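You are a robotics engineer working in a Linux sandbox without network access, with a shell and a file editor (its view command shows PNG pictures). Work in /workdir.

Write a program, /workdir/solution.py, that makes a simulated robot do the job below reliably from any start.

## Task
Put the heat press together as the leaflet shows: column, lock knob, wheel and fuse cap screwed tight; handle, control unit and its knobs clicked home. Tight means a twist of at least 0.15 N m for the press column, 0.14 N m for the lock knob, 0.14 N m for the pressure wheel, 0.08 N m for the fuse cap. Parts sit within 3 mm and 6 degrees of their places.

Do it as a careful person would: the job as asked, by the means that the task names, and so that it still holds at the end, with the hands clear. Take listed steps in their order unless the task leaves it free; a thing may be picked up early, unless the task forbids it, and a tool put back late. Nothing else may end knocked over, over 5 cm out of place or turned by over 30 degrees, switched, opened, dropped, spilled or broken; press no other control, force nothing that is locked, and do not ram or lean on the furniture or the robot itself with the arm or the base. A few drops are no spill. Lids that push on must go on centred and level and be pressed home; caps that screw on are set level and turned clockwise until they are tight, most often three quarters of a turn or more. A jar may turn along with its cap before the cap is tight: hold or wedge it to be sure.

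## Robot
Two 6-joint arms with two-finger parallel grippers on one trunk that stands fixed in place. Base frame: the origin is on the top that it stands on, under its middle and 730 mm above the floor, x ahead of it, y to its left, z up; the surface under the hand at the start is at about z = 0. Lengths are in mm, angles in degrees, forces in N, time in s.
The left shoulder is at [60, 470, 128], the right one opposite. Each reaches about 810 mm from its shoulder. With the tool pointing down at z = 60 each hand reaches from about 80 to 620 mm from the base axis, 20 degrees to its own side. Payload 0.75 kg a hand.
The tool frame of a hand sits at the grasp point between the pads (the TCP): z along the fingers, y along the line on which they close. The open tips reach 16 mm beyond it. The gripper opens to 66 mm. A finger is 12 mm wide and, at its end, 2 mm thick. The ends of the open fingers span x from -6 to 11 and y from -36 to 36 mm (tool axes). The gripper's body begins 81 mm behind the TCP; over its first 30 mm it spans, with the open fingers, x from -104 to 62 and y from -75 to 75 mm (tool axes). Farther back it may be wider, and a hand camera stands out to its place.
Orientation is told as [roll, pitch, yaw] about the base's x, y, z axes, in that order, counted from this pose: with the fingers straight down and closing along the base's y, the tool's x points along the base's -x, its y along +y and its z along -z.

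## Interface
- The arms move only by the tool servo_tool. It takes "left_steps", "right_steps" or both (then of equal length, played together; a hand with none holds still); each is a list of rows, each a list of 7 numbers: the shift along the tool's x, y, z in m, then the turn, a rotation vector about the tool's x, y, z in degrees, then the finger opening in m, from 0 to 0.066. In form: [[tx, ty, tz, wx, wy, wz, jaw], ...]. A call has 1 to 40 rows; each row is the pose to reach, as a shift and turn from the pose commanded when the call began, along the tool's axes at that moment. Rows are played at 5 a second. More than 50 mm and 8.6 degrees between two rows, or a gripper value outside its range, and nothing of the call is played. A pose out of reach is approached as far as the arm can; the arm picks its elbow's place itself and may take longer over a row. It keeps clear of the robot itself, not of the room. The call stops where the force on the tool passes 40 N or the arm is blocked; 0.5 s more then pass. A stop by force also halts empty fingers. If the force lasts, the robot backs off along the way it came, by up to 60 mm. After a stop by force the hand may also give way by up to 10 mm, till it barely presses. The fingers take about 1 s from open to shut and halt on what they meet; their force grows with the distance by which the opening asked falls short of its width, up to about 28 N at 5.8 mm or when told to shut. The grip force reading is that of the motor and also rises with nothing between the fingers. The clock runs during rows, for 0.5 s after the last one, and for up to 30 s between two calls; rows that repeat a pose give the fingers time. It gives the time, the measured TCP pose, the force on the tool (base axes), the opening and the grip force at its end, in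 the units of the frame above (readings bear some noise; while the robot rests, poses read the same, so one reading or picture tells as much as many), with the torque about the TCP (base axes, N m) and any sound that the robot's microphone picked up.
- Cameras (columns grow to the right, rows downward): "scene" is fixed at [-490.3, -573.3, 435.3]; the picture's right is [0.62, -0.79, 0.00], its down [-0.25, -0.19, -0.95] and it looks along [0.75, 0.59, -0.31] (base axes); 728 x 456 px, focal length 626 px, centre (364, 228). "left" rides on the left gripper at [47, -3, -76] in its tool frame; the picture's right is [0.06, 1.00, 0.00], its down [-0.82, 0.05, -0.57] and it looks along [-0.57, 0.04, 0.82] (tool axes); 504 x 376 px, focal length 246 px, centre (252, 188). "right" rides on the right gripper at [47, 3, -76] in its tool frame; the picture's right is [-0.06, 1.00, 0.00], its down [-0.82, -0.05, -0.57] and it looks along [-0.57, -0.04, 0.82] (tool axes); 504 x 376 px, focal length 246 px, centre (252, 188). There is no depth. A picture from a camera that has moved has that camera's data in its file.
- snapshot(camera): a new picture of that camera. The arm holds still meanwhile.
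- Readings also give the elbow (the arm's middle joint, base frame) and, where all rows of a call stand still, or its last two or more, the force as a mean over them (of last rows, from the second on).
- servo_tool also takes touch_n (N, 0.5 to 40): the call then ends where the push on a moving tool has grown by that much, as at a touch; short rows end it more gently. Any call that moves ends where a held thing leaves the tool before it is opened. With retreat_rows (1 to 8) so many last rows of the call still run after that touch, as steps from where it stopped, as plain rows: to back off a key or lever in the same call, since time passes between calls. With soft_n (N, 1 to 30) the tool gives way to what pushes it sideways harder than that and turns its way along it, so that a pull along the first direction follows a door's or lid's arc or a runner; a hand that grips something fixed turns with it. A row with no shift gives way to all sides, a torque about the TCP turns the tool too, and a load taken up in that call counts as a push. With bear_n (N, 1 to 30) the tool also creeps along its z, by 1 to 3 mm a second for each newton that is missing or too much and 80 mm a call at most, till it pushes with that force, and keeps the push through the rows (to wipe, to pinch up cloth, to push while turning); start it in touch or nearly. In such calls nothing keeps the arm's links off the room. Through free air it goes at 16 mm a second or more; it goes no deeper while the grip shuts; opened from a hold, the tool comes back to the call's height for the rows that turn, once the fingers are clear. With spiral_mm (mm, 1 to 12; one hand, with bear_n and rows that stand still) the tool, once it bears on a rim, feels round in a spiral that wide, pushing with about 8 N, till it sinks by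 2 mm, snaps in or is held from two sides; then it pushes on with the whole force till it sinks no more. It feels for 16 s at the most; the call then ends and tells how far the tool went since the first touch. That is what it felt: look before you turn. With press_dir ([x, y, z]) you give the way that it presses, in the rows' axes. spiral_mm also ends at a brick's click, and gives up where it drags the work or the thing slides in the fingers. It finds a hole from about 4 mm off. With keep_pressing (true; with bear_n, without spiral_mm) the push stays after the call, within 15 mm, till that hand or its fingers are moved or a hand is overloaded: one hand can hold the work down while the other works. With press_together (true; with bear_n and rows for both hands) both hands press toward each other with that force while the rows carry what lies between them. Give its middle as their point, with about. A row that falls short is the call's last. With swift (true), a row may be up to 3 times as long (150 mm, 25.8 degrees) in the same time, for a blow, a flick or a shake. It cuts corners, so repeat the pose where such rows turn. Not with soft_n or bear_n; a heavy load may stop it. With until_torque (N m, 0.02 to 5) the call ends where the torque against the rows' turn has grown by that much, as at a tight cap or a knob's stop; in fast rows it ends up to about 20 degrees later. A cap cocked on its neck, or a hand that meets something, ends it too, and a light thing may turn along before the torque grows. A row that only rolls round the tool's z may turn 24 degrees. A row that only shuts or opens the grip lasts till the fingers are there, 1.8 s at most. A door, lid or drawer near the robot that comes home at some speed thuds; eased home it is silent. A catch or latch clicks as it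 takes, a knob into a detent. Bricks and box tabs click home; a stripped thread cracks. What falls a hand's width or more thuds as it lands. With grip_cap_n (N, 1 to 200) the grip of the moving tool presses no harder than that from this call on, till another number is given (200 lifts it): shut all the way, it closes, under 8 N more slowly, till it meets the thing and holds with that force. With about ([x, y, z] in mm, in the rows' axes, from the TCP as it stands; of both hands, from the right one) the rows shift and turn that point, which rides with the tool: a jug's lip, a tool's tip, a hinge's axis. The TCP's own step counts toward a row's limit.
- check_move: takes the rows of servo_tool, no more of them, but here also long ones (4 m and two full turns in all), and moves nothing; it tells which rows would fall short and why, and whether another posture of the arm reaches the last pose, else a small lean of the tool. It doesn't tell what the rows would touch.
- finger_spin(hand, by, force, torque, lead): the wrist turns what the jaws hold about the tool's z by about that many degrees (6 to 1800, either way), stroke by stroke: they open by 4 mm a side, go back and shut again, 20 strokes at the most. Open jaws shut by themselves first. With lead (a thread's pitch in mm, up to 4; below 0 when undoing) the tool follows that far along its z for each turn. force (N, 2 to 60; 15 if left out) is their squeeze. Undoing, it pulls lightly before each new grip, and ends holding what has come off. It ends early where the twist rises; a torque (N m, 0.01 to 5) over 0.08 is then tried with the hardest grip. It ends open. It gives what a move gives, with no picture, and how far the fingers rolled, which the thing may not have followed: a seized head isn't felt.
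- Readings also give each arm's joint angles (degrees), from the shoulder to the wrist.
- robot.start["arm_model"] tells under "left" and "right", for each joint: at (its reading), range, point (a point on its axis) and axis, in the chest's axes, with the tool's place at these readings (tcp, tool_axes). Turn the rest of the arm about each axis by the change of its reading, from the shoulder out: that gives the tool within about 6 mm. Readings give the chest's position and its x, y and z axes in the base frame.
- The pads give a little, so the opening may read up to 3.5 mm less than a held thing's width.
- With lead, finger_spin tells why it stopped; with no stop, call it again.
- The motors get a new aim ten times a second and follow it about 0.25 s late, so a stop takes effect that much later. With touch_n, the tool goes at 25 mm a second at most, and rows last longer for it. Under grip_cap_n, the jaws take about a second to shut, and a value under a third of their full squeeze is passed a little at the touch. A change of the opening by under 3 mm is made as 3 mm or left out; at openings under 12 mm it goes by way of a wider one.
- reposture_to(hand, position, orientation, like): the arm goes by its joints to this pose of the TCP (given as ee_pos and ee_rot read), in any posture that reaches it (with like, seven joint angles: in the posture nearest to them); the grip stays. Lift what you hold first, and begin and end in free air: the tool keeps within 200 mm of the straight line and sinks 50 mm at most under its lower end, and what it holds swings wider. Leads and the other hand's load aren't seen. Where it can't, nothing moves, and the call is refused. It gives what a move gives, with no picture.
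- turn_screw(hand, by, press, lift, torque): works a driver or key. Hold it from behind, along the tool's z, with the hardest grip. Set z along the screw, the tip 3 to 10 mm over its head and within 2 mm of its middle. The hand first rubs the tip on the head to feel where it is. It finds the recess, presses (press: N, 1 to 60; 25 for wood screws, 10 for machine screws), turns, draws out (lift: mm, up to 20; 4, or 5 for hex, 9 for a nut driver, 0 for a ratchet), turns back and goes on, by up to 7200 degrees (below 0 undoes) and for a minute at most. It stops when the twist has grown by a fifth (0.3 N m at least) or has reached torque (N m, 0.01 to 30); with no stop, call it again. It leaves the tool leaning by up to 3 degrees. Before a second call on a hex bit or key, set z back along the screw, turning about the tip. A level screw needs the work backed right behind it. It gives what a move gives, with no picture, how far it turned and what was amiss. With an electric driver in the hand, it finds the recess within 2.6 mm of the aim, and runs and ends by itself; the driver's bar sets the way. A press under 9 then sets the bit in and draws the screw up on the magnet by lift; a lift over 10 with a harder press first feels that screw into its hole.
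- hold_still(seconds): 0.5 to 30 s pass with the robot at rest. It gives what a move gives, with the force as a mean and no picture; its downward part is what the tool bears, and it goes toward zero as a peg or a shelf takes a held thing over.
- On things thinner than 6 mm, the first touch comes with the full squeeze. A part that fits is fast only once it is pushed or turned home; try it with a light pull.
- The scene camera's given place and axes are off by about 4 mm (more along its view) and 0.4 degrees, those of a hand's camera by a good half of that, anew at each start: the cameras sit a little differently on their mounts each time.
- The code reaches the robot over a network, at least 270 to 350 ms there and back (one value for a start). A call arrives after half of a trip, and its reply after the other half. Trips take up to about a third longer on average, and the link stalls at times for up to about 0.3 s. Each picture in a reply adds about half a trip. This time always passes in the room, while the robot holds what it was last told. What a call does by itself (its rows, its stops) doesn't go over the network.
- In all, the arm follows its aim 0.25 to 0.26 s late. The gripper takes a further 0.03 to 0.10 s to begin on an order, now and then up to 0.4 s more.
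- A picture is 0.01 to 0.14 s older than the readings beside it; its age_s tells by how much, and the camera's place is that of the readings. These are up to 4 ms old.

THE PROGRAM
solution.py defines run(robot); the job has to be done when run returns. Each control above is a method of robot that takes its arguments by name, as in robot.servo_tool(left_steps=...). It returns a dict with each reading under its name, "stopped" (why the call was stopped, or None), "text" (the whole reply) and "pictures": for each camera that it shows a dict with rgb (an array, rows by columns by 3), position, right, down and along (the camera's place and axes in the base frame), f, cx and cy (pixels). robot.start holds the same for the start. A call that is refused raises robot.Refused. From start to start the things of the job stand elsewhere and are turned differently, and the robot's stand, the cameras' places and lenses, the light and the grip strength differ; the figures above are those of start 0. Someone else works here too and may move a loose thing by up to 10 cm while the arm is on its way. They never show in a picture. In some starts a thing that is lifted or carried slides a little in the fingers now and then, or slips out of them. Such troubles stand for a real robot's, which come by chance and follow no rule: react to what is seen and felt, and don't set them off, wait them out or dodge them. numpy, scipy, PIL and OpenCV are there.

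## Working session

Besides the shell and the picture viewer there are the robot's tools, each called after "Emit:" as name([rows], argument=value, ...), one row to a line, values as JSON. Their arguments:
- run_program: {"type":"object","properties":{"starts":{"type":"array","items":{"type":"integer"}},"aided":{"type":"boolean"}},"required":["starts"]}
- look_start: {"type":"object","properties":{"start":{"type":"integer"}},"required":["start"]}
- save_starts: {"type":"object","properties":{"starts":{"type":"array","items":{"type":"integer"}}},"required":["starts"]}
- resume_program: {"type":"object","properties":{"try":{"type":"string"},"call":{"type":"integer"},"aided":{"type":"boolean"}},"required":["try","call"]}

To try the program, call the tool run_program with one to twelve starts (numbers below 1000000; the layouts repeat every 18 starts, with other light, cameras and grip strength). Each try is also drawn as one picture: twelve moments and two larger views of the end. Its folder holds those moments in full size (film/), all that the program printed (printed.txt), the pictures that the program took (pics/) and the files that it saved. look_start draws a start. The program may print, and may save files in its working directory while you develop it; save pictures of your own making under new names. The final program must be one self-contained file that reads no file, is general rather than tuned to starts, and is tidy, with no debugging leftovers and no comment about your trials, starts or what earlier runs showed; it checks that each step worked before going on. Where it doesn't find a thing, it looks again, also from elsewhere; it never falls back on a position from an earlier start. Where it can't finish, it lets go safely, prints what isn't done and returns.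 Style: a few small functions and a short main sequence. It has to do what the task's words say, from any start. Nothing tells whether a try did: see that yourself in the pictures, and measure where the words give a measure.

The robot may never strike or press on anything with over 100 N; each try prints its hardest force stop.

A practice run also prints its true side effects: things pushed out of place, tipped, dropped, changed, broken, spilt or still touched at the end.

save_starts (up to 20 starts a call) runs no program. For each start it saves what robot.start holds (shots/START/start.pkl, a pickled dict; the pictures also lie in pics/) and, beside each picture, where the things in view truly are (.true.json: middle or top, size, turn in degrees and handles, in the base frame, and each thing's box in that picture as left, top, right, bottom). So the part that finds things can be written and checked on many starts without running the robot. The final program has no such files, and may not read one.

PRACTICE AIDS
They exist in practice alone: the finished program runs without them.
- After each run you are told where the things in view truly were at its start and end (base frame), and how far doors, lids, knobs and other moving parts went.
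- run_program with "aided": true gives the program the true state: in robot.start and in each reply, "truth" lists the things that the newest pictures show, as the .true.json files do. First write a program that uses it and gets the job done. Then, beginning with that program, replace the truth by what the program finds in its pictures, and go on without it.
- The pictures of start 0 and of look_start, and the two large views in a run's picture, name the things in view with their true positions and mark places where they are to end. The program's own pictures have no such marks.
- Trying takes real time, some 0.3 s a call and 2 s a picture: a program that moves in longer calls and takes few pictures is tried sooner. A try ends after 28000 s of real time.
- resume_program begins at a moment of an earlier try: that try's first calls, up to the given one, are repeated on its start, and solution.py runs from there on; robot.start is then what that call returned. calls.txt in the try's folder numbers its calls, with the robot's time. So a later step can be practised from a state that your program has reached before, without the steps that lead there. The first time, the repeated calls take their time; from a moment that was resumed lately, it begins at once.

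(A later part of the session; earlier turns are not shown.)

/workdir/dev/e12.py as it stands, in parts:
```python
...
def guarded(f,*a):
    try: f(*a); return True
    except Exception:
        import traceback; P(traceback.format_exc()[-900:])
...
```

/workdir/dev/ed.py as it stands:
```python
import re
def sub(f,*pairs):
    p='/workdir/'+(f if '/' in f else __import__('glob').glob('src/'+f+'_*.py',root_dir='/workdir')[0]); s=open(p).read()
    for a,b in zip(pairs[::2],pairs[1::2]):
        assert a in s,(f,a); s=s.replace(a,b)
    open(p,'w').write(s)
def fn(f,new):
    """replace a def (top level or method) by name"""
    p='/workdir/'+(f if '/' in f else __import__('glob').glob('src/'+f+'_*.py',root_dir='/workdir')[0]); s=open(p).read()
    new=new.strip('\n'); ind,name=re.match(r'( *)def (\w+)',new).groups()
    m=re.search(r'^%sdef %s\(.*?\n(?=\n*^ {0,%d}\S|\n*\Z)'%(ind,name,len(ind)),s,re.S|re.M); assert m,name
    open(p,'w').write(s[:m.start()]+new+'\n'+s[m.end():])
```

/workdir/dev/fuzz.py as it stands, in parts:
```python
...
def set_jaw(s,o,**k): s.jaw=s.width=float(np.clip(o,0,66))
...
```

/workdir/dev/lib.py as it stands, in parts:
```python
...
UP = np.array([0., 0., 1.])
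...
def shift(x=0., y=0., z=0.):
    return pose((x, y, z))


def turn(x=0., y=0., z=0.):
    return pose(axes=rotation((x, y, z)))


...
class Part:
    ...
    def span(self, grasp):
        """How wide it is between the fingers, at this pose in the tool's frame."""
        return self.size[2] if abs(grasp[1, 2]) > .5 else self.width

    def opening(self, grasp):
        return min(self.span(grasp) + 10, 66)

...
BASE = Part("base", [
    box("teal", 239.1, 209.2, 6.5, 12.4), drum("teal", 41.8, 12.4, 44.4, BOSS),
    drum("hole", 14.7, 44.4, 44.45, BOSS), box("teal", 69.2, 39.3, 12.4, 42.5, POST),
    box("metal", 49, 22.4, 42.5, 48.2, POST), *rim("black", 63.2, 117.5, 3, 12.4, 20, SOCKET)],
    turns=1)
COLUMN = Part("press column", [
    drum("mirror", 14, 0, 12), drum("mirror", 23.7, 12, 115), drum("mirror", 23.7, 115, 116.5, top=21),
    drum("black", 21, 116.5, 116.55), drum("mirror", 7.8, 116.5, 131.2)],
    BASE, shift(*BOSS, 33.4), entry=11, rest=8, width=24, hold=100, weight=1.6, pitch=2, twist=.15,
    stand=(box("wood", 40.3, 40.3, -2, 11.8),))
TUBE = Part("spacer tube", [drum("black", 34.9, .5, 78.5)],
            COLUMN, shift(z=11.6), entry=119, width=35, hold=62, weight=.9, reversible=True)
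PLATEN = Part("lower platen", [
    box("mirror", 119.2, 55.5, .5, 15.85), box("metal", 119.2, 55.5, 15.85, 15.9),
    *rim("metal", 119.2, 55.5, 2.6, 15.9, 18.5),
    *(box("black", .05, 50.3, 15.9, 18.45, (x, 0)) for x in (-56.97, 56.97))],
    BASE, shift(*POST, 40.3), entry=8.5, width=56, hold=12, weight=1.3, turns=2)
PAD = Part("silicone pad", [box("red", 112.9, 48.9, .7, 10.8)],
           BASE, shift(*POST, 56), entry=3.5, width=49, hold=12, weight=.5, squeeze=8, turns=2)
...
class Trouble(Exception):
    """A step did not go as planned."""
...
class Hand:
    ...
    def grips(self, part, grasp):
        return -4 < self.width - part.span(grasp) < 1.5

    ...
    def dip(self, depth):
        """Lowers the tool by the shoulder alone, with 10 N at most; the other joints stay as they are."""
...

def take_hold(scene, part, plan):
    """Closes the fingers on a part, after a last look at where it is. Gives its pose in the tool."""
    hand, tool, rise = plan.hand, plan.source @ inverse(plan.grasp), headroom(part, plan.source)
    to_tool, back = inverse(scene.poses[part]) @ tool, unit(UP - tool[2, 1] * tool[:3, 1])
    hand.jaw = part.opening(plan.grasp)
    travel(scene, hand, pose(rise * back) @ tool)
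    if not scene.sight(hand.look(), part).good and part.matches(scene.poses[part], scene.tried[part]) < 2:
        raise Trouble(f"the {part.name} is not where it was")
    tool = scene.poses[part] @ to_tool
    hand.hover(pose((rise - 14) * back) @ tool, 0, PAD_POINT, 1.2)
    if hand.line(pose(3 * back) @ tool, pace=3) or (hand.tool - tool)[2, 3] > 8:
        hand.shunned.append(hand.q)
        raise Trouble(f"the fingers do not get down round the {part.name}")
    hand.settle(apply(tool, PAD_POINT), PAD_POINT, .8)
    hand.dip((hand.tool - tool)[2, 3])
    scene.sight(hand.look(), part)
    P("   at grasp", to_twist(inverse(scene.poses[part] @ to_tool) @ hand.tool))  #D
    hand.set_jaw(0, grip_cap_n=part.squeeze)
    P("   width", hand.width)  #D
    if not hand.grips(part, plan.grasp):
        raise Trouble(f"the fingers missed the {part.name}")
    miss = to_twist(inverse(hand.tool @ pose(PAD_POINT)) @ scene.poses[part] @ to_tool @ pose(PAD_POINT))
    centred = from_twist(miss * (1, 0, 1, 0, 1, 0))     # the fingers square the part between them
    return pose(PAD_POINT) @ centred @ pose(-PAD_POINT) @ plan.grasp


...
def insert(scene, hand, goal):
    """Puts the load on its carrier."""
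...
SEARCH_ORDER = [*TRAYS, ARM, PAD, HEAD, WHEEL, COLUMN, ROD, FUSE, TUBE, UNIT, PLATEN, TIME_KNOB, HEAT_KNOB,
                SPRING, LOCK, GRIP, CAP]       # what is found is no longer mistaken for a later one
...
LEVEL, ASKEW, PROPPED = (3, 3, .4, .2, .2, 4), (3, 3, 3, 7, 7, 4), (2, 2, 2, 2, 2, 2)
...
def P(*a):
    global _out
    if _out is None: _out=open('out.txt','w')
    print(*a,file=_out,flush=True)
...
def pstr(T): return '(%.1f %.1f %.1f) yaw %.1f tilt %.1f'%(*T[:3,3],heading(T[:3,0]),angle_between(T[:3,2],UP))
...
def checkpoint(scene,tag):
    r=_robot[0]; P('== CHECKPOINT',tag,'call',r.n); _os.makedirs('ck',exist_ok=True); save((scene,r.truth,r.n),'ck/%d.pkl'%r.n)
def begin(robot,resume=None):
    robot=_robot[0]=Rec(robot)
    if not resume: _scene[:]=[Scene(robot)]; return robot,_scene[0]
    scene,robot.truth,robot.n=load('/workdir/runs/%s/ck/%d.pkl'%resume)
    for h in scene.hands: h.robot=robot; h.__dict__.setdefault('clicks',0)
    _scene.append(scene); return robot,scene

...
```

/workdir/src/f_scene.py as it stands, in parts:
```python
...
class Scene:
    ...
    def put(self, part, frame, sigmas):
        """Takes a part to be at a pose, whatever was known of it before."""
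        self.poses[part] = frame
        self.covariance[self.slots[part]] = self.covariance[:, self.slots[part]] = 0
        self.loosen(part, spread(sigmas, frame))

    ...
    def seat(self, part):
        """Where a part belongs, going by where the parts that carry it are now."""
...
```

```bash
cd /workdir; cat src/g_plan*
```

```text
# ---------------------------------------------------------------- keeping clear

BLOCKED = 1000.
GRAZING = 150.
# What it costs to come within so many cells of a thing and so many mm below its top.
MARGINS, DEPTHS, MARGIN_COSTS = (0, 0, 1, 3, 7), np.c_[[13, 0, 0, 0, 0]], np.array([BLOCKED, GRAZING, 30, 5, 1.5])
OWN_SPACE = [(at[:2], 118, 155) for at in SHOULDER.values()] + [(np.zeros(2), 85, 900)]
PARKED = {side: shift(300, at[1], 260) @ TOOL_DOWN for side, at in SHOULDER.items()}


class Relief:
    """How high things stand on each cell of 2 mm, and within a few margins round it."""

    def __init__(self, scene, but=None):
        self.heights = np.zeros((900, 550), np.float32)
        hulls = [apply(frame, solid.corners) for shape, frame in scene.placed(but) for solid in shape]
        for hull in sorted(hulls, key=lambda hull: hull[:, 2].max()):
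            outline, top = cv2.convexHull(self.cells(hull)), hull[:, 2].max()
            cv2.fillConvexPoly(self.heights, outline, top)
            if top > 80 and cv2.contourArea(outline) < 25:      # a spike could slip between points
                cv2.polylines(self.heights, [outline], True, top, 3)
        self.layers = np.array([
            cv2.dilate(self.heights, cv2.getStructuringElement(cv2.MORPH_ELLIPSE, (2 * k + 1,) * 2))
            for k in MARGINS])

    @staticmethod
    def cells(points):
        return np.clip((points[:, :2] + (200, 900)) / 2, 0, (549, 899)).round().astype(np.int32)

    def under(self, points):
        x, y = self.cells(points).T
        return self.heights[y, x]

    def clearance(self, points):
        return (points[:, 2] - self.under(points)).min()

    def cost(self, points):
        """Nothing for points in the open, BLOCKED and more if any is deep in a thing."""
        x, y = self.cells(points).T
        inside = (self.layers[:, y, x] > points[:, 2] + DEPTHS).sum(1)
        return MARGIN_COSTS @ ((inside > 0) + inside / 20)


def lattice(*axes):
    return np.array(list(product(*axes)), float)


GRIPPER_BODY = np.vstack([
    lattice(np.linspace(-32, 32, 7), np.linspace(-78, 78, 16), (-76, -95, -112)),
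    lattice(np.linspace(-110, -40, 8), np.linspace(-28, 28, 6), (-74, -100, -140)),
    lattice(np.linspace(36, 70, 4), np.linspace(-22, 22, 5), (-62, -85, -105)),
    lattice(np.linspace(-38, 38, 5), np.linspace(-38, 38, 5), range(-130, -231, -20))])
FOREARM_BODY = lattice((-28, 28), np.linspace(-28, 28, 4), range(0, 281, 20))
ELBOW_BODY = lattice([-130], (-45, 45), [310])


@cache
def hand_points(*openings):
    """Points all over the hand, in the tool's frame, with the fingers at each of the openings."""
    x, y, z, opening = lattice(np.linspace(0, 1, 5), (0, .5, 1), (0, .08, .17, .3, .45, .6, .8, 1), openings).T
    blade = np.c_[-3 - 23 * z + x * (14 + 38 * z), opening / 2 + 7 * z + y * (2 + 28 * z), 15 - 78 * z]
    return np.vstack([blade, blade * (1, -1, 1), GRIPPER_BODY])


def arm_points(hand, q, points):
    """Where points of the hand, and the links behind it, are in a posture."""
    frames = hand.frames(q)
    return np.vstack([apply(frames[-1], points), apply(frames[2], FOREARM_BODY), apply(frames[1], ELBOW_BODY)])


def crowding(points, margin=0):
    """How far points reach into the space that the robot may keep free round its feet and its mast."""
    return max(((radius + margin - norm(points[:, :2] - at, axis=1)) * (points[:, 2] < height)).max(initial=0)
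               for at, radius, height in OWN_SPACE)


def raised(hand, q, height):
    """The posture with the hand so much higher, and drawn in if the arm is too short for that."""
    frames = joint_frames(hand.side, q)
    wrist = frames[4, :3, 3] - SHOULDER[hand.side]
    top = min(wrist[2] + height, max(wrist[2], 520))
    share = min(np.sqrt(max(585, norm(wrist)) ** 2 - top ** 2) / norm(wrist[:2]), 1)
    tool = pose(np.r_[share * wrist[:2], top] - wrist) @ frames[-1]
    return np.clip(joint_angles(hand.side, tool), JOINT_RANGE[0] + .1, JOINT_RANGE[1] - .1)


def swing(scene, hand, tool):
    """Swings the hand to a pose, raised and turned into the open on the way as far as things call for."""
    relief, goal, points = Relief(scene), hand.posture(tool), hand_points(max(hand.width, hand.jaw))
    if hand.load:
        points = np.vstack([points, apply(hand.grasp, hand.load.cloud)])

    def risk(start, end):
        swept = [arm_points(hand, q, points) for q in hand.between(start, end, 15)]
        return sum(relief.cost(each) + .05 * relief.cost(each - 15 * UP) + crowding(each) for each in swept)

    def ways_out(q):
        for height in (0, 30, 70, 120, 190, 280):
            top = raised(hand, q, height)
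            turned = np.r_[np.clip(top[0], 10, 60), top[1:]]
            yield (cost := risk(q, top) + height / 50), [q, top]
            if turned[0] != top[0]:
                yield cost + risk(top, turned) + 2, [q, top, turned]
            if cost > GRAZING and height > 30:
                low, aslant = raised(hand, q, 30), (top + turned) / 2
                yield risk(q, low) + risk(low, aslant) + height / 50, [q, low, aslant]
            if top[1] < -11:        # with the upper arm leaning back, the elbow may be at the wall
                unfolded = top + (top[1] + 11) * np.array([0, -1, 1, 0, 0, 0])
                yield risk(q, unfolded) + height / 50 + 20, [q, unfolded]

    routes = [(up + down, out, back) for (up, out), (down, back) in product(ways_out(hand.q), ways_out(goal))]
    least = np.inf
    for cost, out, back in sorted(routes, key=lambda route: route[0]):
        if cost < least and cost + (crossing := risk(out[-1], back[-1])) < least:
            least, danger, stops = cost + crossing, crossing, out + back[::-1]
    if least > 100: P("   travel risk", least, danger)  #D
    if danger > BLOCKED or not within_range(goal):
        hand.shunned += [hand.q, goal]
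        raise Trouble(f"the {hand.side} hand has no free way")
    scene.loosen(hand, np.diag(DRIFT_SIGMAS ** 2))
    if stop := hand.follow([q for leg in zip(stops, stops[1:]) for q in hand.between(*leg)] or [goal]):
        if "left the tool" not in stop:
            hand.shunned.append(goal)
        raise Trouble(f"the {hand.side} hand was stopped on its way")


def park(scene, hand):
    if norm((hand.tool - PARKED[hand.side])[:3, 3]) > 50:
        swing(scene, hand, PARKED[hand.side])


def travel(scene, hand, tool):
    """Takes one hand to a pose, once the other is out of its way."""
    park(scene, hand.other)
    swing(scene, hand, tool)


# ---------------------------------------------------------------- choosing grasps and views

DETOUR_COST = 70.
SIGHT_LINE = rotation((0, -17, 0))[:, 2]


@dataclass(order=True)
class Plan:
    """A hand, a part's pose in its tool frame, and the part's poses where it is taken and left."""
    cost: float
    hand: Hand = field(compare=False)
    grasp: np.ndarray = field(compare=False)
    source: np.ndarray = field(compare=False)
    goal: np.ndarray = field(compare=False, default=None)
    checks: tuple = field(compare=False, default=())        # what the robot has yet to agree to


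def best_of(plans):
    """The cheapest plan that the robot agrees to."""
    usable = sorted(plan for plan in plans if plan.cost < BLOCKED)
    return next((plan for plan in usable if all(check() for check in plan.checks)), Plan(np.inf, None, None, None))


def grasps(part, leans):
    """A part's poses in the frame of a tool that leans from its axis, each with what speaks against it."""
    sides = (0, 90) if part is HEAD else (0, 180) if part.turns == 1 else (0,)
    offsets = (0, -25, 25) if part.long and part is not HEAD else (0,)
    middle = 25 * (part is ARM)     # held far from the column, the arm tips and jams on it
    for offset, side, lean in product(offsets, sides, leans):
        height = part.top[2] / 2 if part in KNOBS and abs(lean) > 120 else part.hold + 2 * abs(np.sin(lean * RAD))
        tool = shift(middle + offset, 0, height) @ turn(z=side) @ turn(y=-lean) @ TOOL_DOWN @ pose(-PAD_POINT)
        yield inverse(tool), 6 * abs(offset)


def headroom(part, frame):
    """How far the hand must rise from its grip to be clear of a part."""
    return apply(frame, part.corners)[:, 2].max() - apply(frame, part.hold * UP)[2] + 25


def stance_cost(hand, relief, tool, points, rise, most_roll=.45):
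    """How awkward it is for the hand to come down to a pose from so far above it."""
    if tool[2, 2] > .1 or abs(tool[2, 1]) > most_roll or not comfortable(low := hand.posture(tool)):
        return np.inf
    high = hand.posture(shift(z=rise) @ tool)
    if not comfortable(high) or np.abs(high - low).max() > 60:
        return np.inf
    body = np.vstack([arm_points(hand, low, points), arm_points(hand, high, points[:0])])
    by_mast = low[0] > 70 and relief.cost(arm_points(hand, raised(hand, low, 180), points)) > GRAZING
    setbacks = by_mast + sum(np.abs(high - q).max() < 25 for q in hand.shunned)
    return (relief.cost(body) + crowding(body) / 3 + angle_between(tool[:3, 2], -UP) / 2 + 50 * setbacks
            + 100 * abs(tool[2, 1]) + abs(low[3]) / 8 + abs(low[5]) / 30 + max(55 - high[2], 0) / 2)


def stances(scene, relief, part, frame, rise=0, cants=(0,)):
    """For each hand and grasp, the best few ways round to handle a part at this pose."""
    rise = max(rise, headroom(part, frame))
    spins = [spin @ shift(z=part.hold) @ turn(x=cant) @ shift(z=-part.hold) for spin in part.spins for cant in cants]
    endwise = [(pose(PAD_POINT) @ turn(x=x) @ pose(-part.top / 2), 60) for x in (90, -90) if part.size.max() < 50]

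    def allowed(hand, tool, opening):
        nearest = min((at - tool[:2, 3] for at, _, _ in OWN_SPACE), key=norm)
        tools = [shift(*5 * unit(nearest), z) @ tool for z in (rise, rise / 2, -3)]
        return not crowding(apply(tool, hand_points(66)), 15) or hand.allows(tools, opening)

    def stance(hand, grasp, drawback, spun):
        tool, opening = spun @ inverse(grasp), part.opening(grasp)
        points = hand_points(opening, part.span(grasp) + 4)
        cost = stance_cost(hand, relief, tool, points, rise, .85 if part.long else .45) + drawback
        return Plan(cost, hand, grasp, spun, checks=(cache(partial(allowed, hand, tool, opening)),))

    return [sorted(stance(hand, *each, frame @ spin) for spin in spins)[:4]
            for hand in scene.hands for each in (*grasps(part, range(-140, 141, 10)), *endwise)]


def link(takes, leaves, care):
    """The best move between two poses, from their stances; care weighs the second one."""
    return best_of(Plan(take.cost + care * leave.cost, take.hand, take.grasp, take.source, leave.source,
                        take.checks + leave.checks)
                   for ways in zip(takes, leaves) for take, leave in product(*ways))


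def attitudes(part):
    """The ways in which a part may rest on a level surface, upright first."""
    sides = [turn(y=90)] if part.turns > 4 else [turn(x=90), turn(x=-90)][:3 - part.turns]
    lying = [side @ pose(-part.top / 2) for side in sides]
    return [np.eye(4)] + [shift(z=-apply(each, part.corners)[:, 2].min()) @ each for each in lying]


def resting_places(relief, part, frame):
    """Free level places for a part, upright or lying as it does, that are nearest to both arms."""
    spots = sorted(lattice(range(100, 480, 15), range(-270, 271, 15), [0]),
                   key=lambda spot: max(norm(spot - at) for at in SHOULDER.values()) + max(170 - norm(spot), 0))
    rests = [(np.eye(4), yaw) for yaw in range(0, 360 // part.turns, 30)]
    if frame[2, 2] < .5:
        lying = max(attitudes(part), key=lambda attitude: attitude[2, :3] @ frame[2, :3])
        rests += [(lying, yaw) for yaw in range(0, 360, 60)]
    for attitude, yaw in rests:
        reaches, taken = np.ptp(apply(attitude, part.corners), axis=0)[:2] / 2 + 12, []
        footprint = lattice(*(np.linspace(-reach, reach, int(reach)) for reach in reaches), [0])
        for spot in spots:
            if len(taken) < 4 and all(norm(spot - other) > 70 for other in taken):
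                ground = relief.under(apply(pose(spot) @ turn(z=yaw), footprint))
                if np.ptp(ground) < 1 and ground[0] < 15:
                    taken.append(spot)
                    yield pose(spot + ground[0] * UP) @ turn(z=yaw) @ attitude


def plan_move(scene, part):
    """The next move of a part, and whether that ends at its seat rather than at a change of grip."""
    relief = Relief(scene, but=part)
    takes = stances(scene, relief, part, scene.poses[part], cants=(0, -7, 7) if part is PLATEN else (0,))
    fits = stances(scene, relief, part, shift(z=part.rest) @ scene.seat(part), part.entry - part.rest + 18)
    best = direct = link(takes, fits, 2)
    if direct.cost > DETOUR_COST + 40:
        for place in resting_places(relief, part, scene.poses[part]):
            rests = stances(scene, relief, part, place)
            detour = link(takes, rests, 1)
            detour.cost += link(rests, fits, 2).cost + DETOUR_COST
            best = min(best, detour)
    if best.cost > BLOCKED:
        del scene.poses[part]       # it may have been mistaken
        raise Trouble(f"neither hand can take the {part.name} to its place")
    return best, best is direct


def plan_strokes(scene, part):
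    """The hand, grasp and run of headings that allow the longest clockwise stroke on a part."""
    plans, relief, axis = [], Relief(scene, but=part), pose(scene.seat(part)[:3, 3])
    for hand, (grasp, _) in product(scene.hands, grasps(part, range(0, 50, 10))):
        points = hand_points(part.opening(grasp))
        headings = heading(axis[:3, 3] - SHOULDER[hand.side]) + np.arange(161, -162, -7)
        for free, run in groupby(headings, lambda angle: GRAZING > stance_cost(
                hand, relief, axis @ turn(z=angle) @ inverse(grasp), points, headroom(part, axis))):
            run = list(run)
            plans.append((free * len(run) / (20 + angle_between(grasp[:3, 2], -UP)), hand, grasp, run))
    merit, *plan = max(plans, key=lambda plan: plan[0])
    if not merit:
        raise Trouble(f"neither hand can turn the {part.name}")
    return plan


def plan_press(scene, part):
    """The hand and the pose in which its closed fingertips stand best on top of a part."""
    relief, points = Relief(scene, but=part), hand_points(0)
    spot = (20, 18 * (CAP in scene.fitted), 47) if part is UNIT else part.top
    top = pose(apply(scene.seat(part), spot))
    tools = [top @ turn(z=angle) @ turn(y=-lean) @ TOOL_DOWN @ pose(-FINGERTIP)
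             for angle, lean in product(range(0, 360, 15), range(0, 60, 10))]
    plan = min(Plan(stance_cost(hand, relief, tool, points, part.rest + 25), hand, None, tool)
               for hand, tool in product(scene.hands, tools))
    if plan.cost > BLOCKED:
        raise Trouble(f"neither hand can press the {part.name}")
    return plan.hand, plan.source


def facing(hand, target, distance, lean, spin, roll=0):
    """The tool's pose in which its camera has the target in view, in front of the fingers."""
    return (pose(target) @ turn(z=heading(target - SHOULDER[hand.side])) @ turn(y=-lean) @ turn(x=roll)
            @ turn(z=spin) @ TOOL_DOWN @ pose(-hand.mount[:3, 3] - distance * SIGHT_LINE))


def viewpoints(scene, target, distance):
    """Stances from which a hand's camera sees the target from different sides, the handiest first."""
    plans, relief, points = [], Relief(scene), hand_points(66)
    for hand, lean, spin, roll in product(scene.hands, (-40, -20, 0, 20, 40, 55), range(-150, 151, 30), (0, 20)):
        tool = facing(hand, target, distance, lean, spin, roll * SIGN[hand.side])
        sunk = apply(tool, points) - 15 * UP
        cost = stance_cost(hand, relief, tool, points, 0) + relief.cost(sunk) + 10 * crowding(sunk) + roll
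        plans.append(Plan(cost + np.abs(hand.posture(tool) - hand.q).sum() / 12, hand, None, tool))
    used = []
    for plan in sorted(plans):
        along = plan.source[:3, :3] @ SIGHT_LINE
        if plan.cost < GRAZING + 30 and all(angle_between(along, other) > 20 for other in used):
            used.append(along)
            yield plan.hand, plan.source
```

```bash
cd /workdir; grep -n -E "snapshot" runs/057_start118/calls.txt | awk -F: '{print $2}' | awk '$1>290{printf "%s@%s ", $1,$2}'; echo; P=runs/057_start118/pics; python3 dev/mont.py -c 4 -s .75 $P/{302,305,309,315,317,320,326,329,337,370,372,402,416,422,464,477}_left.png; ls runs/057_start118; cat runs/057_start118/pics/402_left.json
```

```text
295@685.9 297@688.7 299@704.4 301@707.7 303@711.3 305@714.5 307@718.2 309@721.4 313@730.1 315@733.3 317@736.9 319@740.1 321@743.8 323@747.0 326@770.2 328@773.0 358@802.7 371@826.6 377@840.7 379@843.6 418@867.7 431@892.0 437@904.8 439@908.0 441@911.7 443@914.9 445@918.6 447@921.8 450@929.3 452@932.5 454@936.1 456@939.4 458@943.0 460@946.3 463@970.8 465@973.6 505@1000.4 518@1025.0 524@1038.0 526@1041.2 528@1044.8 530@1048.0 532@1051.7 534@1054.9 537@1062.4 539@1065.7 541@1069.3 543@1072.5 545@1076.2 547@1079.4 550@1105.4 552@1108.2 594@1145.4 600@1156.1 606@1169.0 608@1172.3 610@1175.9 612@1179.1 614@1182.8 616@1186.0 619@1193.5 621@1196.6 623@1200.3 625@1203.5 627@1207.2 629@1210.5 632@1236.0 634@1238.9 673@1274.0 681@1288.1 
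calls.txt
film
film.png
pics
printed.txt
solution.py
{"position": [357.6, 226.2, 132.2], "right": [-0.142, 0.8996, -0.4129], "down": [0.618, 0.4065, 0.673], "along": [0.7733, -0.1596, -0.6138], "f": 246.4, "cx": 252.0, "cy": 188.0, "age_s": 0.047}
```

View /workdir/view/m.png

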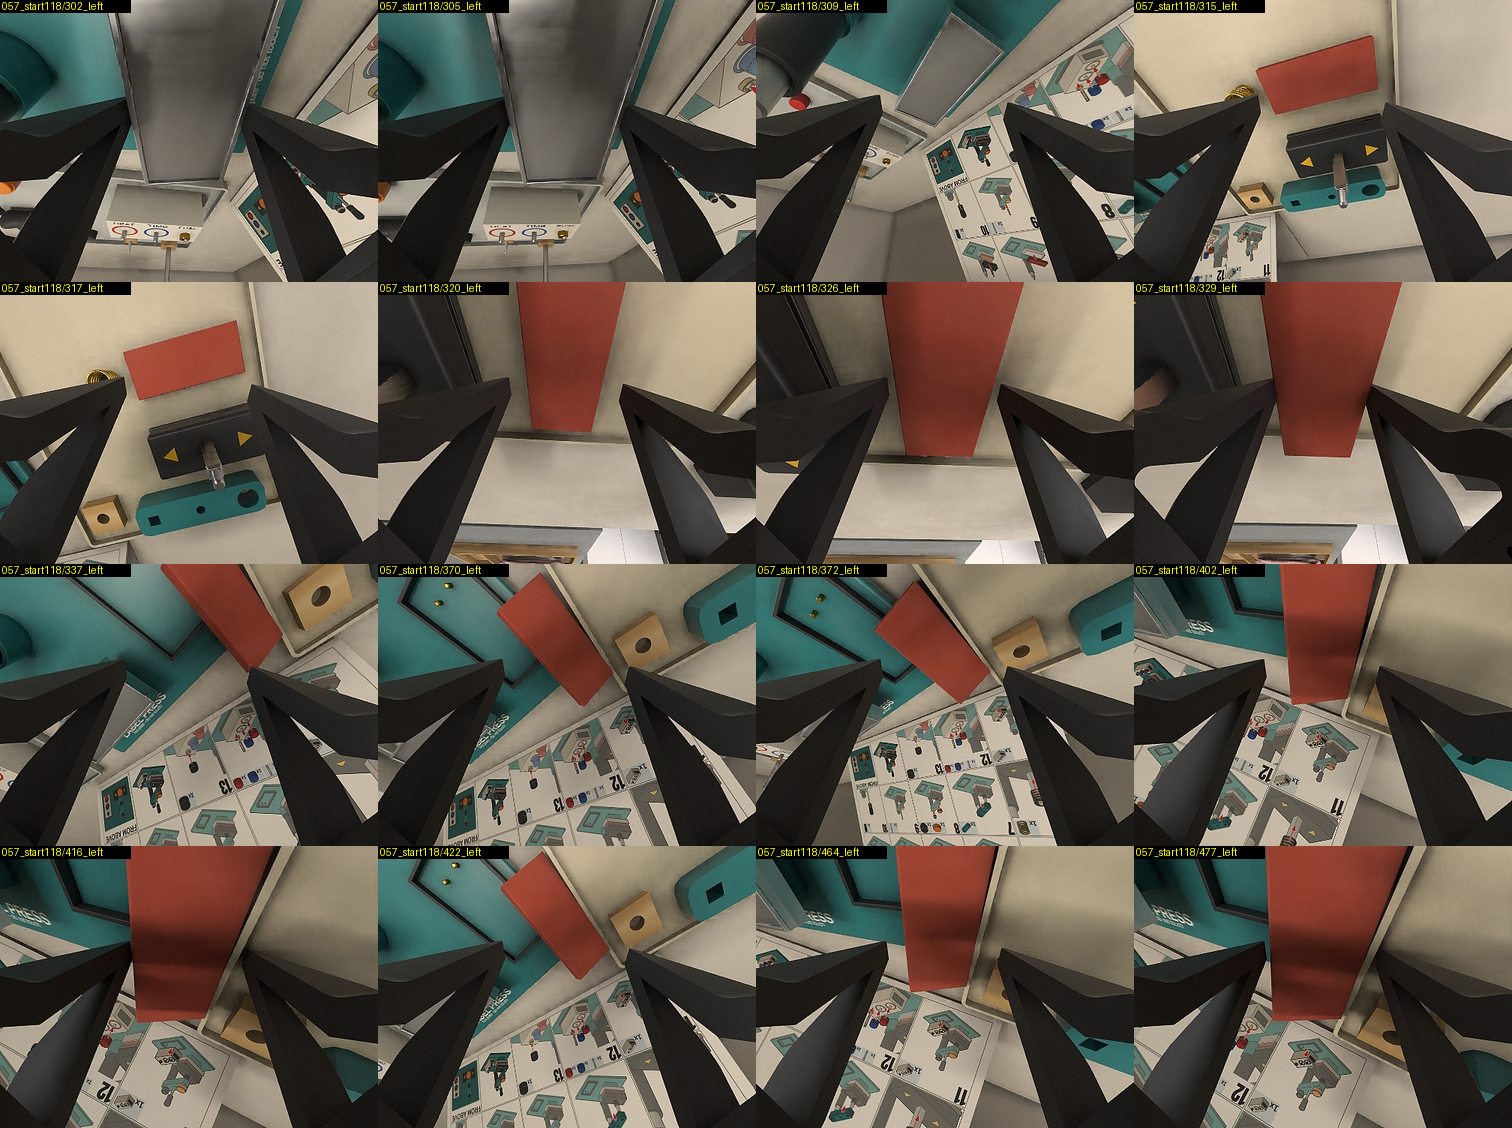

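```bash
cd /workdir; P=runs/057_start118/pics; python3 dev/mont.py -c 3 -s 1.6 --crop 100,0,420,280 $P/{416,477,554,567,645,651,726,734,687}_left.png; sed -n 1,80p dev/e21.py
```

```text
def run(robot):
    s=int(_os.getcwd().split('start')[-1].split('_')[0])
    n,lost={2006:(232,[310.7,114.1,101.3,-4.8,.5,-35.8]),2008:(247,[410.4,20.9,98.5,0,0,-21.3]),2017:(248,[389.3,193.6,98.1,0,0,50.7])}[s]
    robot,scene=begin(robot,('050_start%d'%s,n)); scene.fallen={PLATEN:from_twist(np.array(lost))}
    scene.fixtures=[(next((p.stand for p in PARTS if p.stand and np.array_equal(p.stand[0].corners,s[0].corners)),s),f) for s,f in scene.fixtures]
    P('OK' if guarded(persist,scene,install,PLATEN) else '!!!!! GAVE UP'); guarded(persist,scene,back_off)
```

View /workdir/view/m.png

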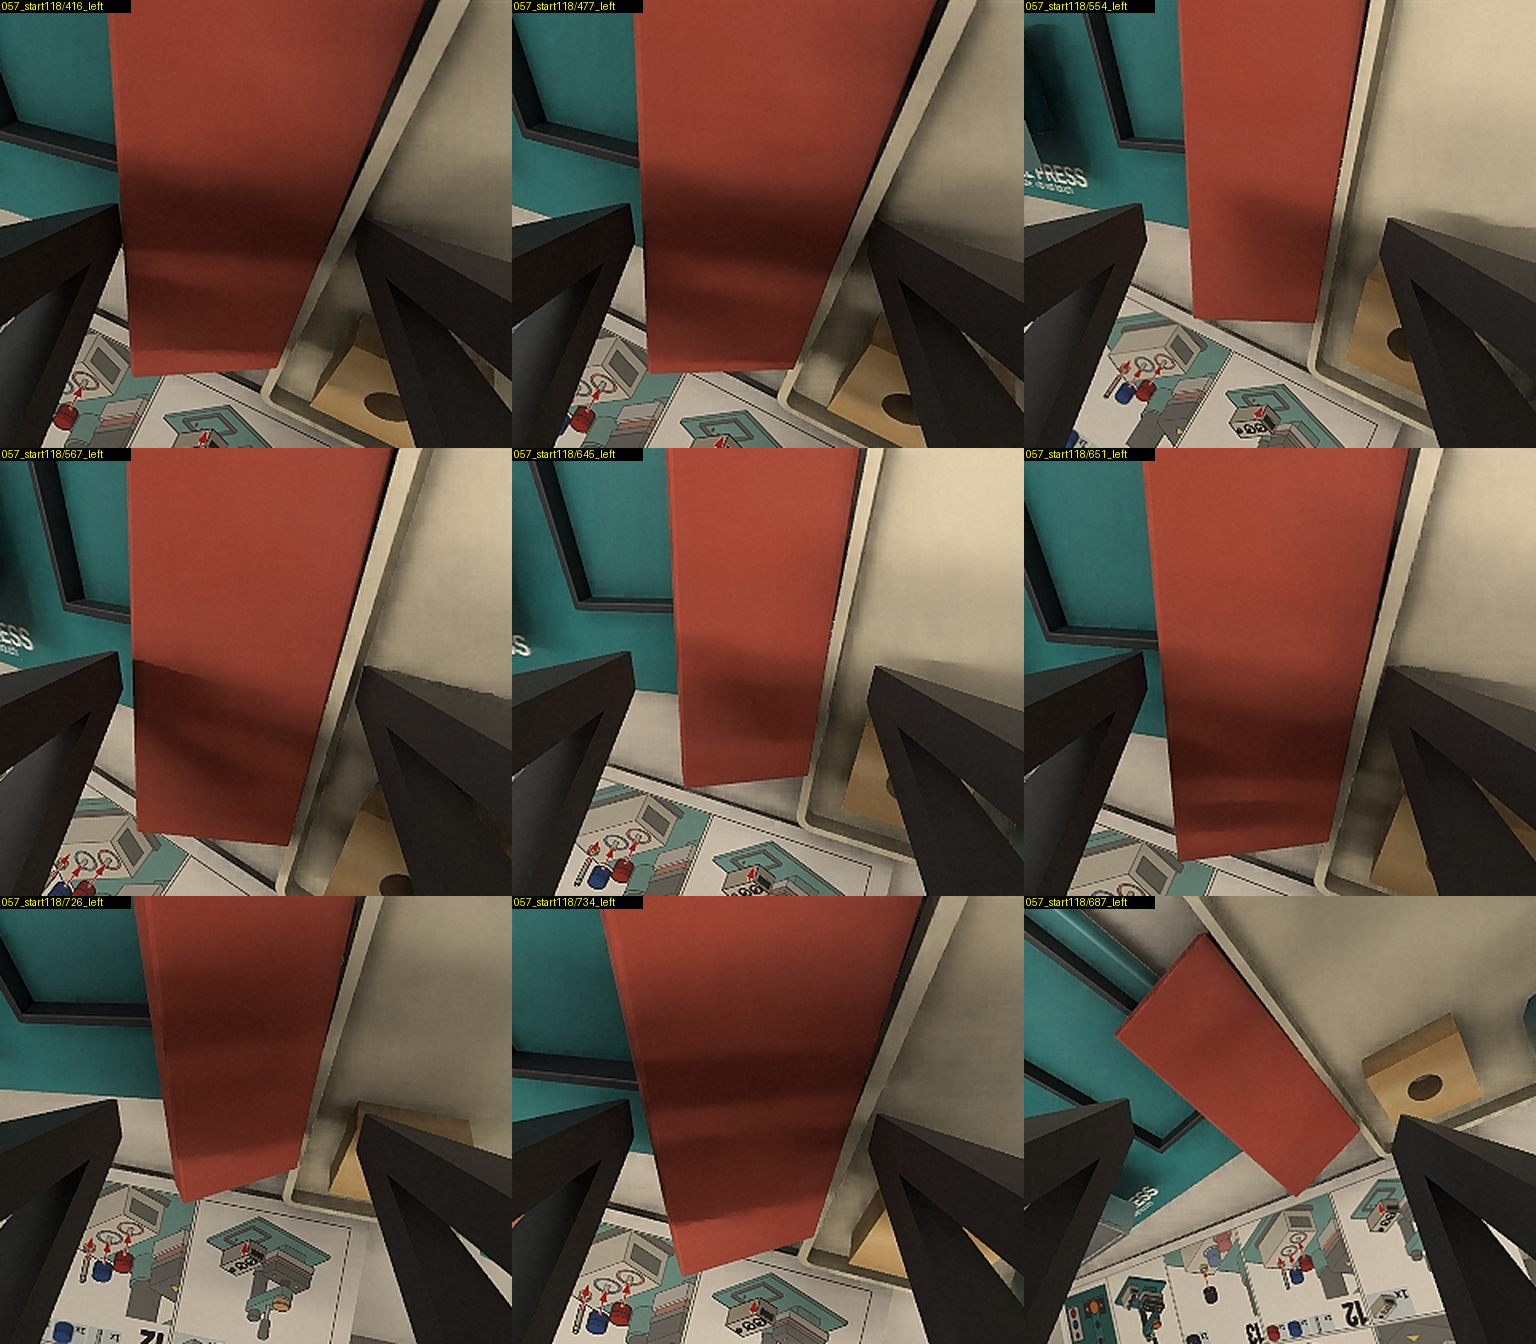

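```bash
cd /workdir; cat dev/mk.sh dev/e12.py; sed -n 1,140p dev/hooks.py; sed -n 284,297p runs/057_start118/calls.txt; cat dev/e20.py
```

```text
#!/bin/bash
# usage: dev/mk.sh [dev files...]  -> solution.py = src/* + hooks + files ; always refreshes dev/lib.py (src + hooks)
cd /workdir; cat src/*.py dev/hooks.py > dev/lib.py; cat dev/lib.py "$@" > solution.py; python3 -m py_compile solution.py
RESUME=None
def guarded(f,*a):
    try: f(*a); return True
    except Exception:
        import traceback; P(traceback.format_exc()[-900:])
def run(robot):
    robot,scene=begin(robot,RESUME); t0=_time.time()
    if not RESUME:
        if not guarded(find_all,scene): return
        for h in scene.hands: P(h.errors)
        checkpoint(scene,'found')
    bad=False
    for part in LEAFLET_ORDER:
        if part in scene.fitted or bad and PARTS.index(part)<PARTS.index(UNIT): continue
        if not guarded(persist,scene,install,part):
            P('!!!!! GAVE UP',part.name)
            if PARTS.index(part)>=PARTS.index(UNIT) or not guarded(persist,scene,back_off): break
            bad=True; continue
        if part in (LOCK,CAP) and LOCK in scene.fitted and not guarded(persist,scene,square_head): P('!!!!! GAVE UP squaring')
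        checkpoint(scene,part.name+' real %d cpu %d'%(_time.time()-t0,_time.process_time()))
    else: P('ALL DONE')
    guarded(persist,scene,back_off); import resource; P("RSS",resource.getrusage(0).ru_maxrss//1024)
# ======== dev hooks (not part of the final program)
import pickle as _pk, time as _time, os as _os
np.set_printoptions(suppress=True,linewidth=220,precision=2)
_out=None
def P(*a):
    global _out
    if _out is None: _out=open('out.txt','w')
    print(*a,file=_out,flush=True)
_scene=[]
class Rec:
    def __init__(s,r): s._r=r; s.start=r.start; s.Refused=r.Refused; s.n=0; s.log=[('start',{},r.start)]; s.truth={t['name']:t for t in r.start.get('truth') or []}
    def __getattr__(s,k):
        f=getattr(s._r,k)
        def g(**kw):
            s.n+=1
            if k=='snapshot' and _scene: _os.makedirs('ck',exist_ok=True); save((_scene[0],s.truth,s.n-1),'ck/%d.pkl'%(s.n-1))
            try: d=f(**kw)
            except s.Refused as e: P('   REFUSED',s.n,k,str(e)[:300]); raise
            s.truth.update({t['name']:t for t in d.get('truth') or []})
            x=[l for l in d['text'].split('\n') if not l.startswith(('right_','left_','chest','left joints','right joints','truth','time_s','taken','stops so far'))]
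            if x and k!='check_move': P('   [%d %s t=%s]'%(s.n,k,d.get('time_s')),' / '.join(x)[:400])
            return d
        return g
    def __reduce__(s): return (dict,())
    def dump(s): _pk.dump(s.log,open('rec.pkl','wb'))
def tpose(robot,name):
    t=robot.truth[name]; return shift(t['centre'][0],t['centre'][1],t['foot_top_z'][0])@turn(z=t['yaw'])
def tstr(robot,name):
    t=robot.truth.get(name); return t and '%s %s yaw %s tilt %s z %s'%(name,t['centre'],t['yaw'],t['tilt'],t['foot_top_z'])
def overlay(view,items,s=2,crop=(0,0,504,260),others=(),text=''):
    im=view.image*(1-.5*(cv2.morphologyEx(view.hidden,cv2.MORPH_GRADIENT,np.ones((2,2)))[...,None]*np.array([-4,1,1])))
    im=cv2.resize(np.clip(im,0,255).astype(np.uint8),None,fx=s,fy=s,interpolation=cv2.INTER_CUBIC); C=inverse(view.camera)
    for i,(shape,T) in enumerate(items):
        o=visible_outline(view,shape,C@T,[(a,C@b) for a,b in list(others)+items[:i]+items[i+1:]])
        if len(o.points)<2: continue
        g,sc=nearest_edges(view,o,1.5)
        for uv,a,b in zip(o.pixels,g,sc): cv2.circle(im,tuple(np.round(((uv+.5)*s-.5)*8).astype(int).tolist()),6,(0,255,0) if b>.25 and abs(a)<1 else (255,0,255),-1,cv2.LINE_AA,3)
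    im=im[int(crop[1]*s):int(crop[3]*s),int(crop[0]*s):int(crop[2]*s)].copy()
    if text: cv2.rectangle(im,(0,0),(7*len(text),13),(0,0,0),-1); cv2.putText(im,text,(1,10),0,.38,(255,255,0))
    return im
def sheet(ims,cols=2,out='view/m.png'):
    ims=list(ims)
    while len(ims)%cols: ims.append(ims[0]*0)
    cv2.imwrite(out,np.vstack([np.hstack(ims[i:i+cols]) for i in range(0,len(ims),cols)])[...,::-1])
def _vget(s): d=dict(s.__dict__); d['image']=np.clip(d['image']*.85+.5,0,255).astype(np.uint8); return d
def _vset(s,d): s.__dict__.update(d); s.image=d['image'].astype(np.float32)/np.float32(.85)
View.__getstate__=_vget; View.__setstate__=_vset
class _Pk(_pk.Pickler):
    def persistent_id(s,o): return o.__name__ if isinstance(o,type) and globals().get(o.__name__) is o and o.__module__==View.__module__ else None
class _Un(_pk.Unpickler):
    def persistent_load(s,n): return globals()[n]
def save(o,f): _Pk(open(f,'wb')).dump(o)
def load(f): return _Un(open(f,'rb')).load()
Scene.tried={part:[] for part in PARTS}

_T={'base':'heat press base'}; _shots=[]; _robot=[None]
def truepose(part):
    t=_robot[0].truth.get(_T.get(part.name,part.name))
    if t is None: return None
    if t['tilt']>60: return pose(t['centre'])@turn(y=90)@pose(-part.top/2)
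    return shift(t['centre'][0],t['centre'][1],sum(t['foot_top_z'])/2-t['size'][2]/2)@turn(z=t['yaw']+(90 if part in(ARM,UNIT) else 0))
def pstr(T): return '(%.1f %.1f %.1f) yaw %.1f tilt %.1f'%(*T[:3,3],heading(T[:3,0]),angle_between(T[:3,2],UP))
def seen(scene,view,part,guess,result,what='see'):
    r=_robot[0]; t=r.truth.get(_T.get(part.name,part.name)); T=scene.poses.get(part,result.pose)
    tr=' err %s tilt %s/%.1f'%(np.round(apply(T,(0,0,t['size'][2]/2))-t['centre'],1),t['tilt'],angle_between(T[:3,2],UP)) if t else ''
    P(' %d %s %s q%.2f n%d d%s%s'%(r.n,what,part.name,result.quality,result.count,np.round(to_twist(inverse(guess)@result.pose),1),tr))
    _os.makedirs('o',exist_ok=True)
    cv2.imwrite('o/%04d_%s_%s.jpg'%(r.n,what,part.name.split()[-1]),overlay(view,[(scene.shape(part),result.pose)],1.5,(0,0,504,300),text='%d %s %s %.2f'%(r.n,what,part.name,result.quality))[...,::-1])
def _pid(s,o):
    if isinstance(o,Part): return 'part:'+o.name+'2'*(o is TRAYS[1])
    return o.__name__ if isinstance(o,type) and globals().get(o.__name__) is o and o.__module__==View.__module__ else None
_Pk.persistent_id=_pid
_Un.persistent_load=lambda s,n: TRAYS[1] if n=='part:tray2' else next(p for p in PARTS if p.name==n[5:]) if n.startswith('part:') else globals()[n]
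def checkpoint(scene,tag):
    r=_robot[0]; P('== CHECKPOINT',tag,'call',r.n); _os.makedirs('ck',exist_ok=True); save((scene,r.truth,r.n),'ck/%d.pkl'%r.n)
def begin(robot,resume=None):
    robot=_robot[0]=Rec(robot)
    if not resume: _scene[:]=[Scene(robot)]; return robot,_scene[0]
    scene,robot.truth,robot.n=load('/workdir/runs/%s/ck/%d.pkl'%resume)
    for h in scene.hands: h.robot=robot; h.__dict__.setdefault('clicks',0)
    _scene.append(scene); return robot,scene

def played(h,rows):
    with open('plays.txt','a') as f: print(_robot[0].n,SIGN[h.side],PARTS.index(h.load) if h.load else 0,*np.round(np.r_[rows[max(len(rows)-5,0)],rows[-1],h.q,h.force,h.torque],3),file=f)
_ms=[]
def settling(miss,k,tol):
    if k==0: _ms.clear()
    _ms.append('%.1f'%norm(miss))
    if norm(miss)<tol and k>0 or k==7: P('   settle',*_ms)
_tw=[]
def twisting(h,end):
    _tw.append('%.2f/%.1f'%(-h.torque@h.tool[:3,2],abs(h.command[5]-h.q[5])))
    if end: P('   %d twist'%_robot[0].n,*_tw,'w',h.width); _tw.clear()
def tmiss(part):
    a,b=truepose(part),truepose(part.carrier)
    return '' if a is None or b is None else 'TRUE miss %s'%(a-b@part.seat)[:3,3].round(1)
_jd=[]
def judged(part,score=None,frame=None,quality=None):
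    if score is not None: return _jd.append((quality*score,score,quality,frame))
    P(' %d locate %s:'%(_robot[0].n,part.name),' | '.join('%.2f s%.2f q%.2f (%.0f %.0f) %s%.0f'%(m,s,q,*apply(T,part.top/2)[:2],'U' if T[2,2]>.5 else 'L',heading(T[:3,0] if T[2,2]>.5 else T[:3,2])) for m,s,q,T in sorted(_jd,key=lambda j:-j[0])[:3])); _jd.clear()
def surveyed(views): save((views[:12],views[12:],_robot[0].truth),'survey.pkl')
284 660.3 s servo_tool
285 660.6 s snapshot
286 662.7 s servo_tool
287 665.1 s servo_tool
288 665.5 s snapshot
289 672.0 s servo_tool
290 673.0 s reposture_to
291 675.1 s servo_tool
292 677.6 s servo_tool
293 681.5 s servo_tool
294 685.5 s servo_tool
295 685.9 s snapshot
296 688.4 s servo_tool
297 688.7 s snapshot

# dev experiment: opens the fingers once early in the carry of chosen parts, to practise the recovery
_start=int(_os.getcwd().split('start')[-1]); _rng=np.random.default_rng(_start); _i=_start//18
_drop={PLATEN,PAD,HEAD,ARM,UNIT}
_play,_steps=Hand.play,Hand.steps
def _opening(self,rows,jaw):
    d=_steps(self,rows,jaw)
    for r in d[self.side+'_steps'][-2:]: r[6]=.066
    return d
def _dropping(self,commands,**o):
    if self.load in _drop and len(commands)>11:
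        _drop.remove(self.load); k=min(_rng.integers(4,12) if _rng.random()<.8 else _rng.integers(12,30),len(commands)-4); Hand.steps=_opening
        try: _play(self,commands[:k+2])
        finally: Hand.steps=_steps
        self.set_jaw(66); self.set_jaw(0); P('!!!!! TROUBLE',_robot[0].n,'row',k,'z %.0f'%(self.tool@self.grasp)[2,3],'INJECTED DROP',self.load.name)
        return 'the held thing left the tool'
    return _play(self,commands,**o)
Hand.play=_dropping

_install=install
def install(scene,part):
    if part in (COLUMN,TUBE,PLATEN,PAD,HEAD,SPRING,ARM,UNIT): _install(scene,part)
```

```bash
cd /workdir
python3 - <<'E'
import sys; sys.path.insert(0,'dev')
from ed import *
sub('h','''def take_hold(scene, part, plan):
''','''def close_on(hand, part, grasp):
    """Shuts the fingers on a part, and again less deep if they have pinched a tray's rim along with it."""
    hand.set_jaw(0, grip_cap_n=part.squeeze)
    for _ in range(2):
        P("   width", hand.width)  #D
        if hand.width > part.span(grasp) and not hand.grips(part, grasp):
            hand.set_jaw(part.opening(grasp))
            hand.dip(-2)
            hand.set_jaw(0)
    if not hand.grips(part, grasp):
        raise Trouble(f"the fingers missed the {part.name}")


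def take_hold(scene, part, plan):
''','''    hand.set_jaw(0, grip_cap_n=part.squeeze)
    P("   width", hand.width)  #D
    if not hand.grips(part, plan.grasp):
        raise Trouble(f"the fingers missed the {part.name}")
    miss =''','''    close_on(hand, part, plan.grasp)
    miss =''')
E
cat > dev/e22.py <<'E'

def run(robot):
    robot,scene=begin(robot)
    done=[COLUMN,TUBE,PLATEN]
    scene.put(BASE,shift(366,57,0)@turn(z=99),(1,)*6)
    for p in done: scene.put(p,scene.seat(p),(.5,)*6); SEARCH_ORDER.remove(p)
    scene.in_stand.remove(COLUMN); scene.fixtures.append((COLUMN.stand,shift(465,248,7)))
    if not guarded(find_all,scene): return
    for p in done: scene.put(p,scene.seat(p),(.5,)*6); scene.fitted.append(p)
    scene.fast.add(COLUMN)
    for h in scene.hands: P(h.errors)
    P('base',pstr(scene.poses[BASE]))
    lost=scene.fallen[PAD]=shift(420,190,90)@turn(z=0)
    scene.put(PAD,shift(420,190,6),ASKEW)
    checkpoint(scene,'found')
    P('OK' if guarded(persist,scene,install,PAD) else '!!!!! GAVE UP'); guarded(persist,scene,back_off)
E
dev/mk.sh dev/e12.py dev/e22.py
```

```text
(no output)
```

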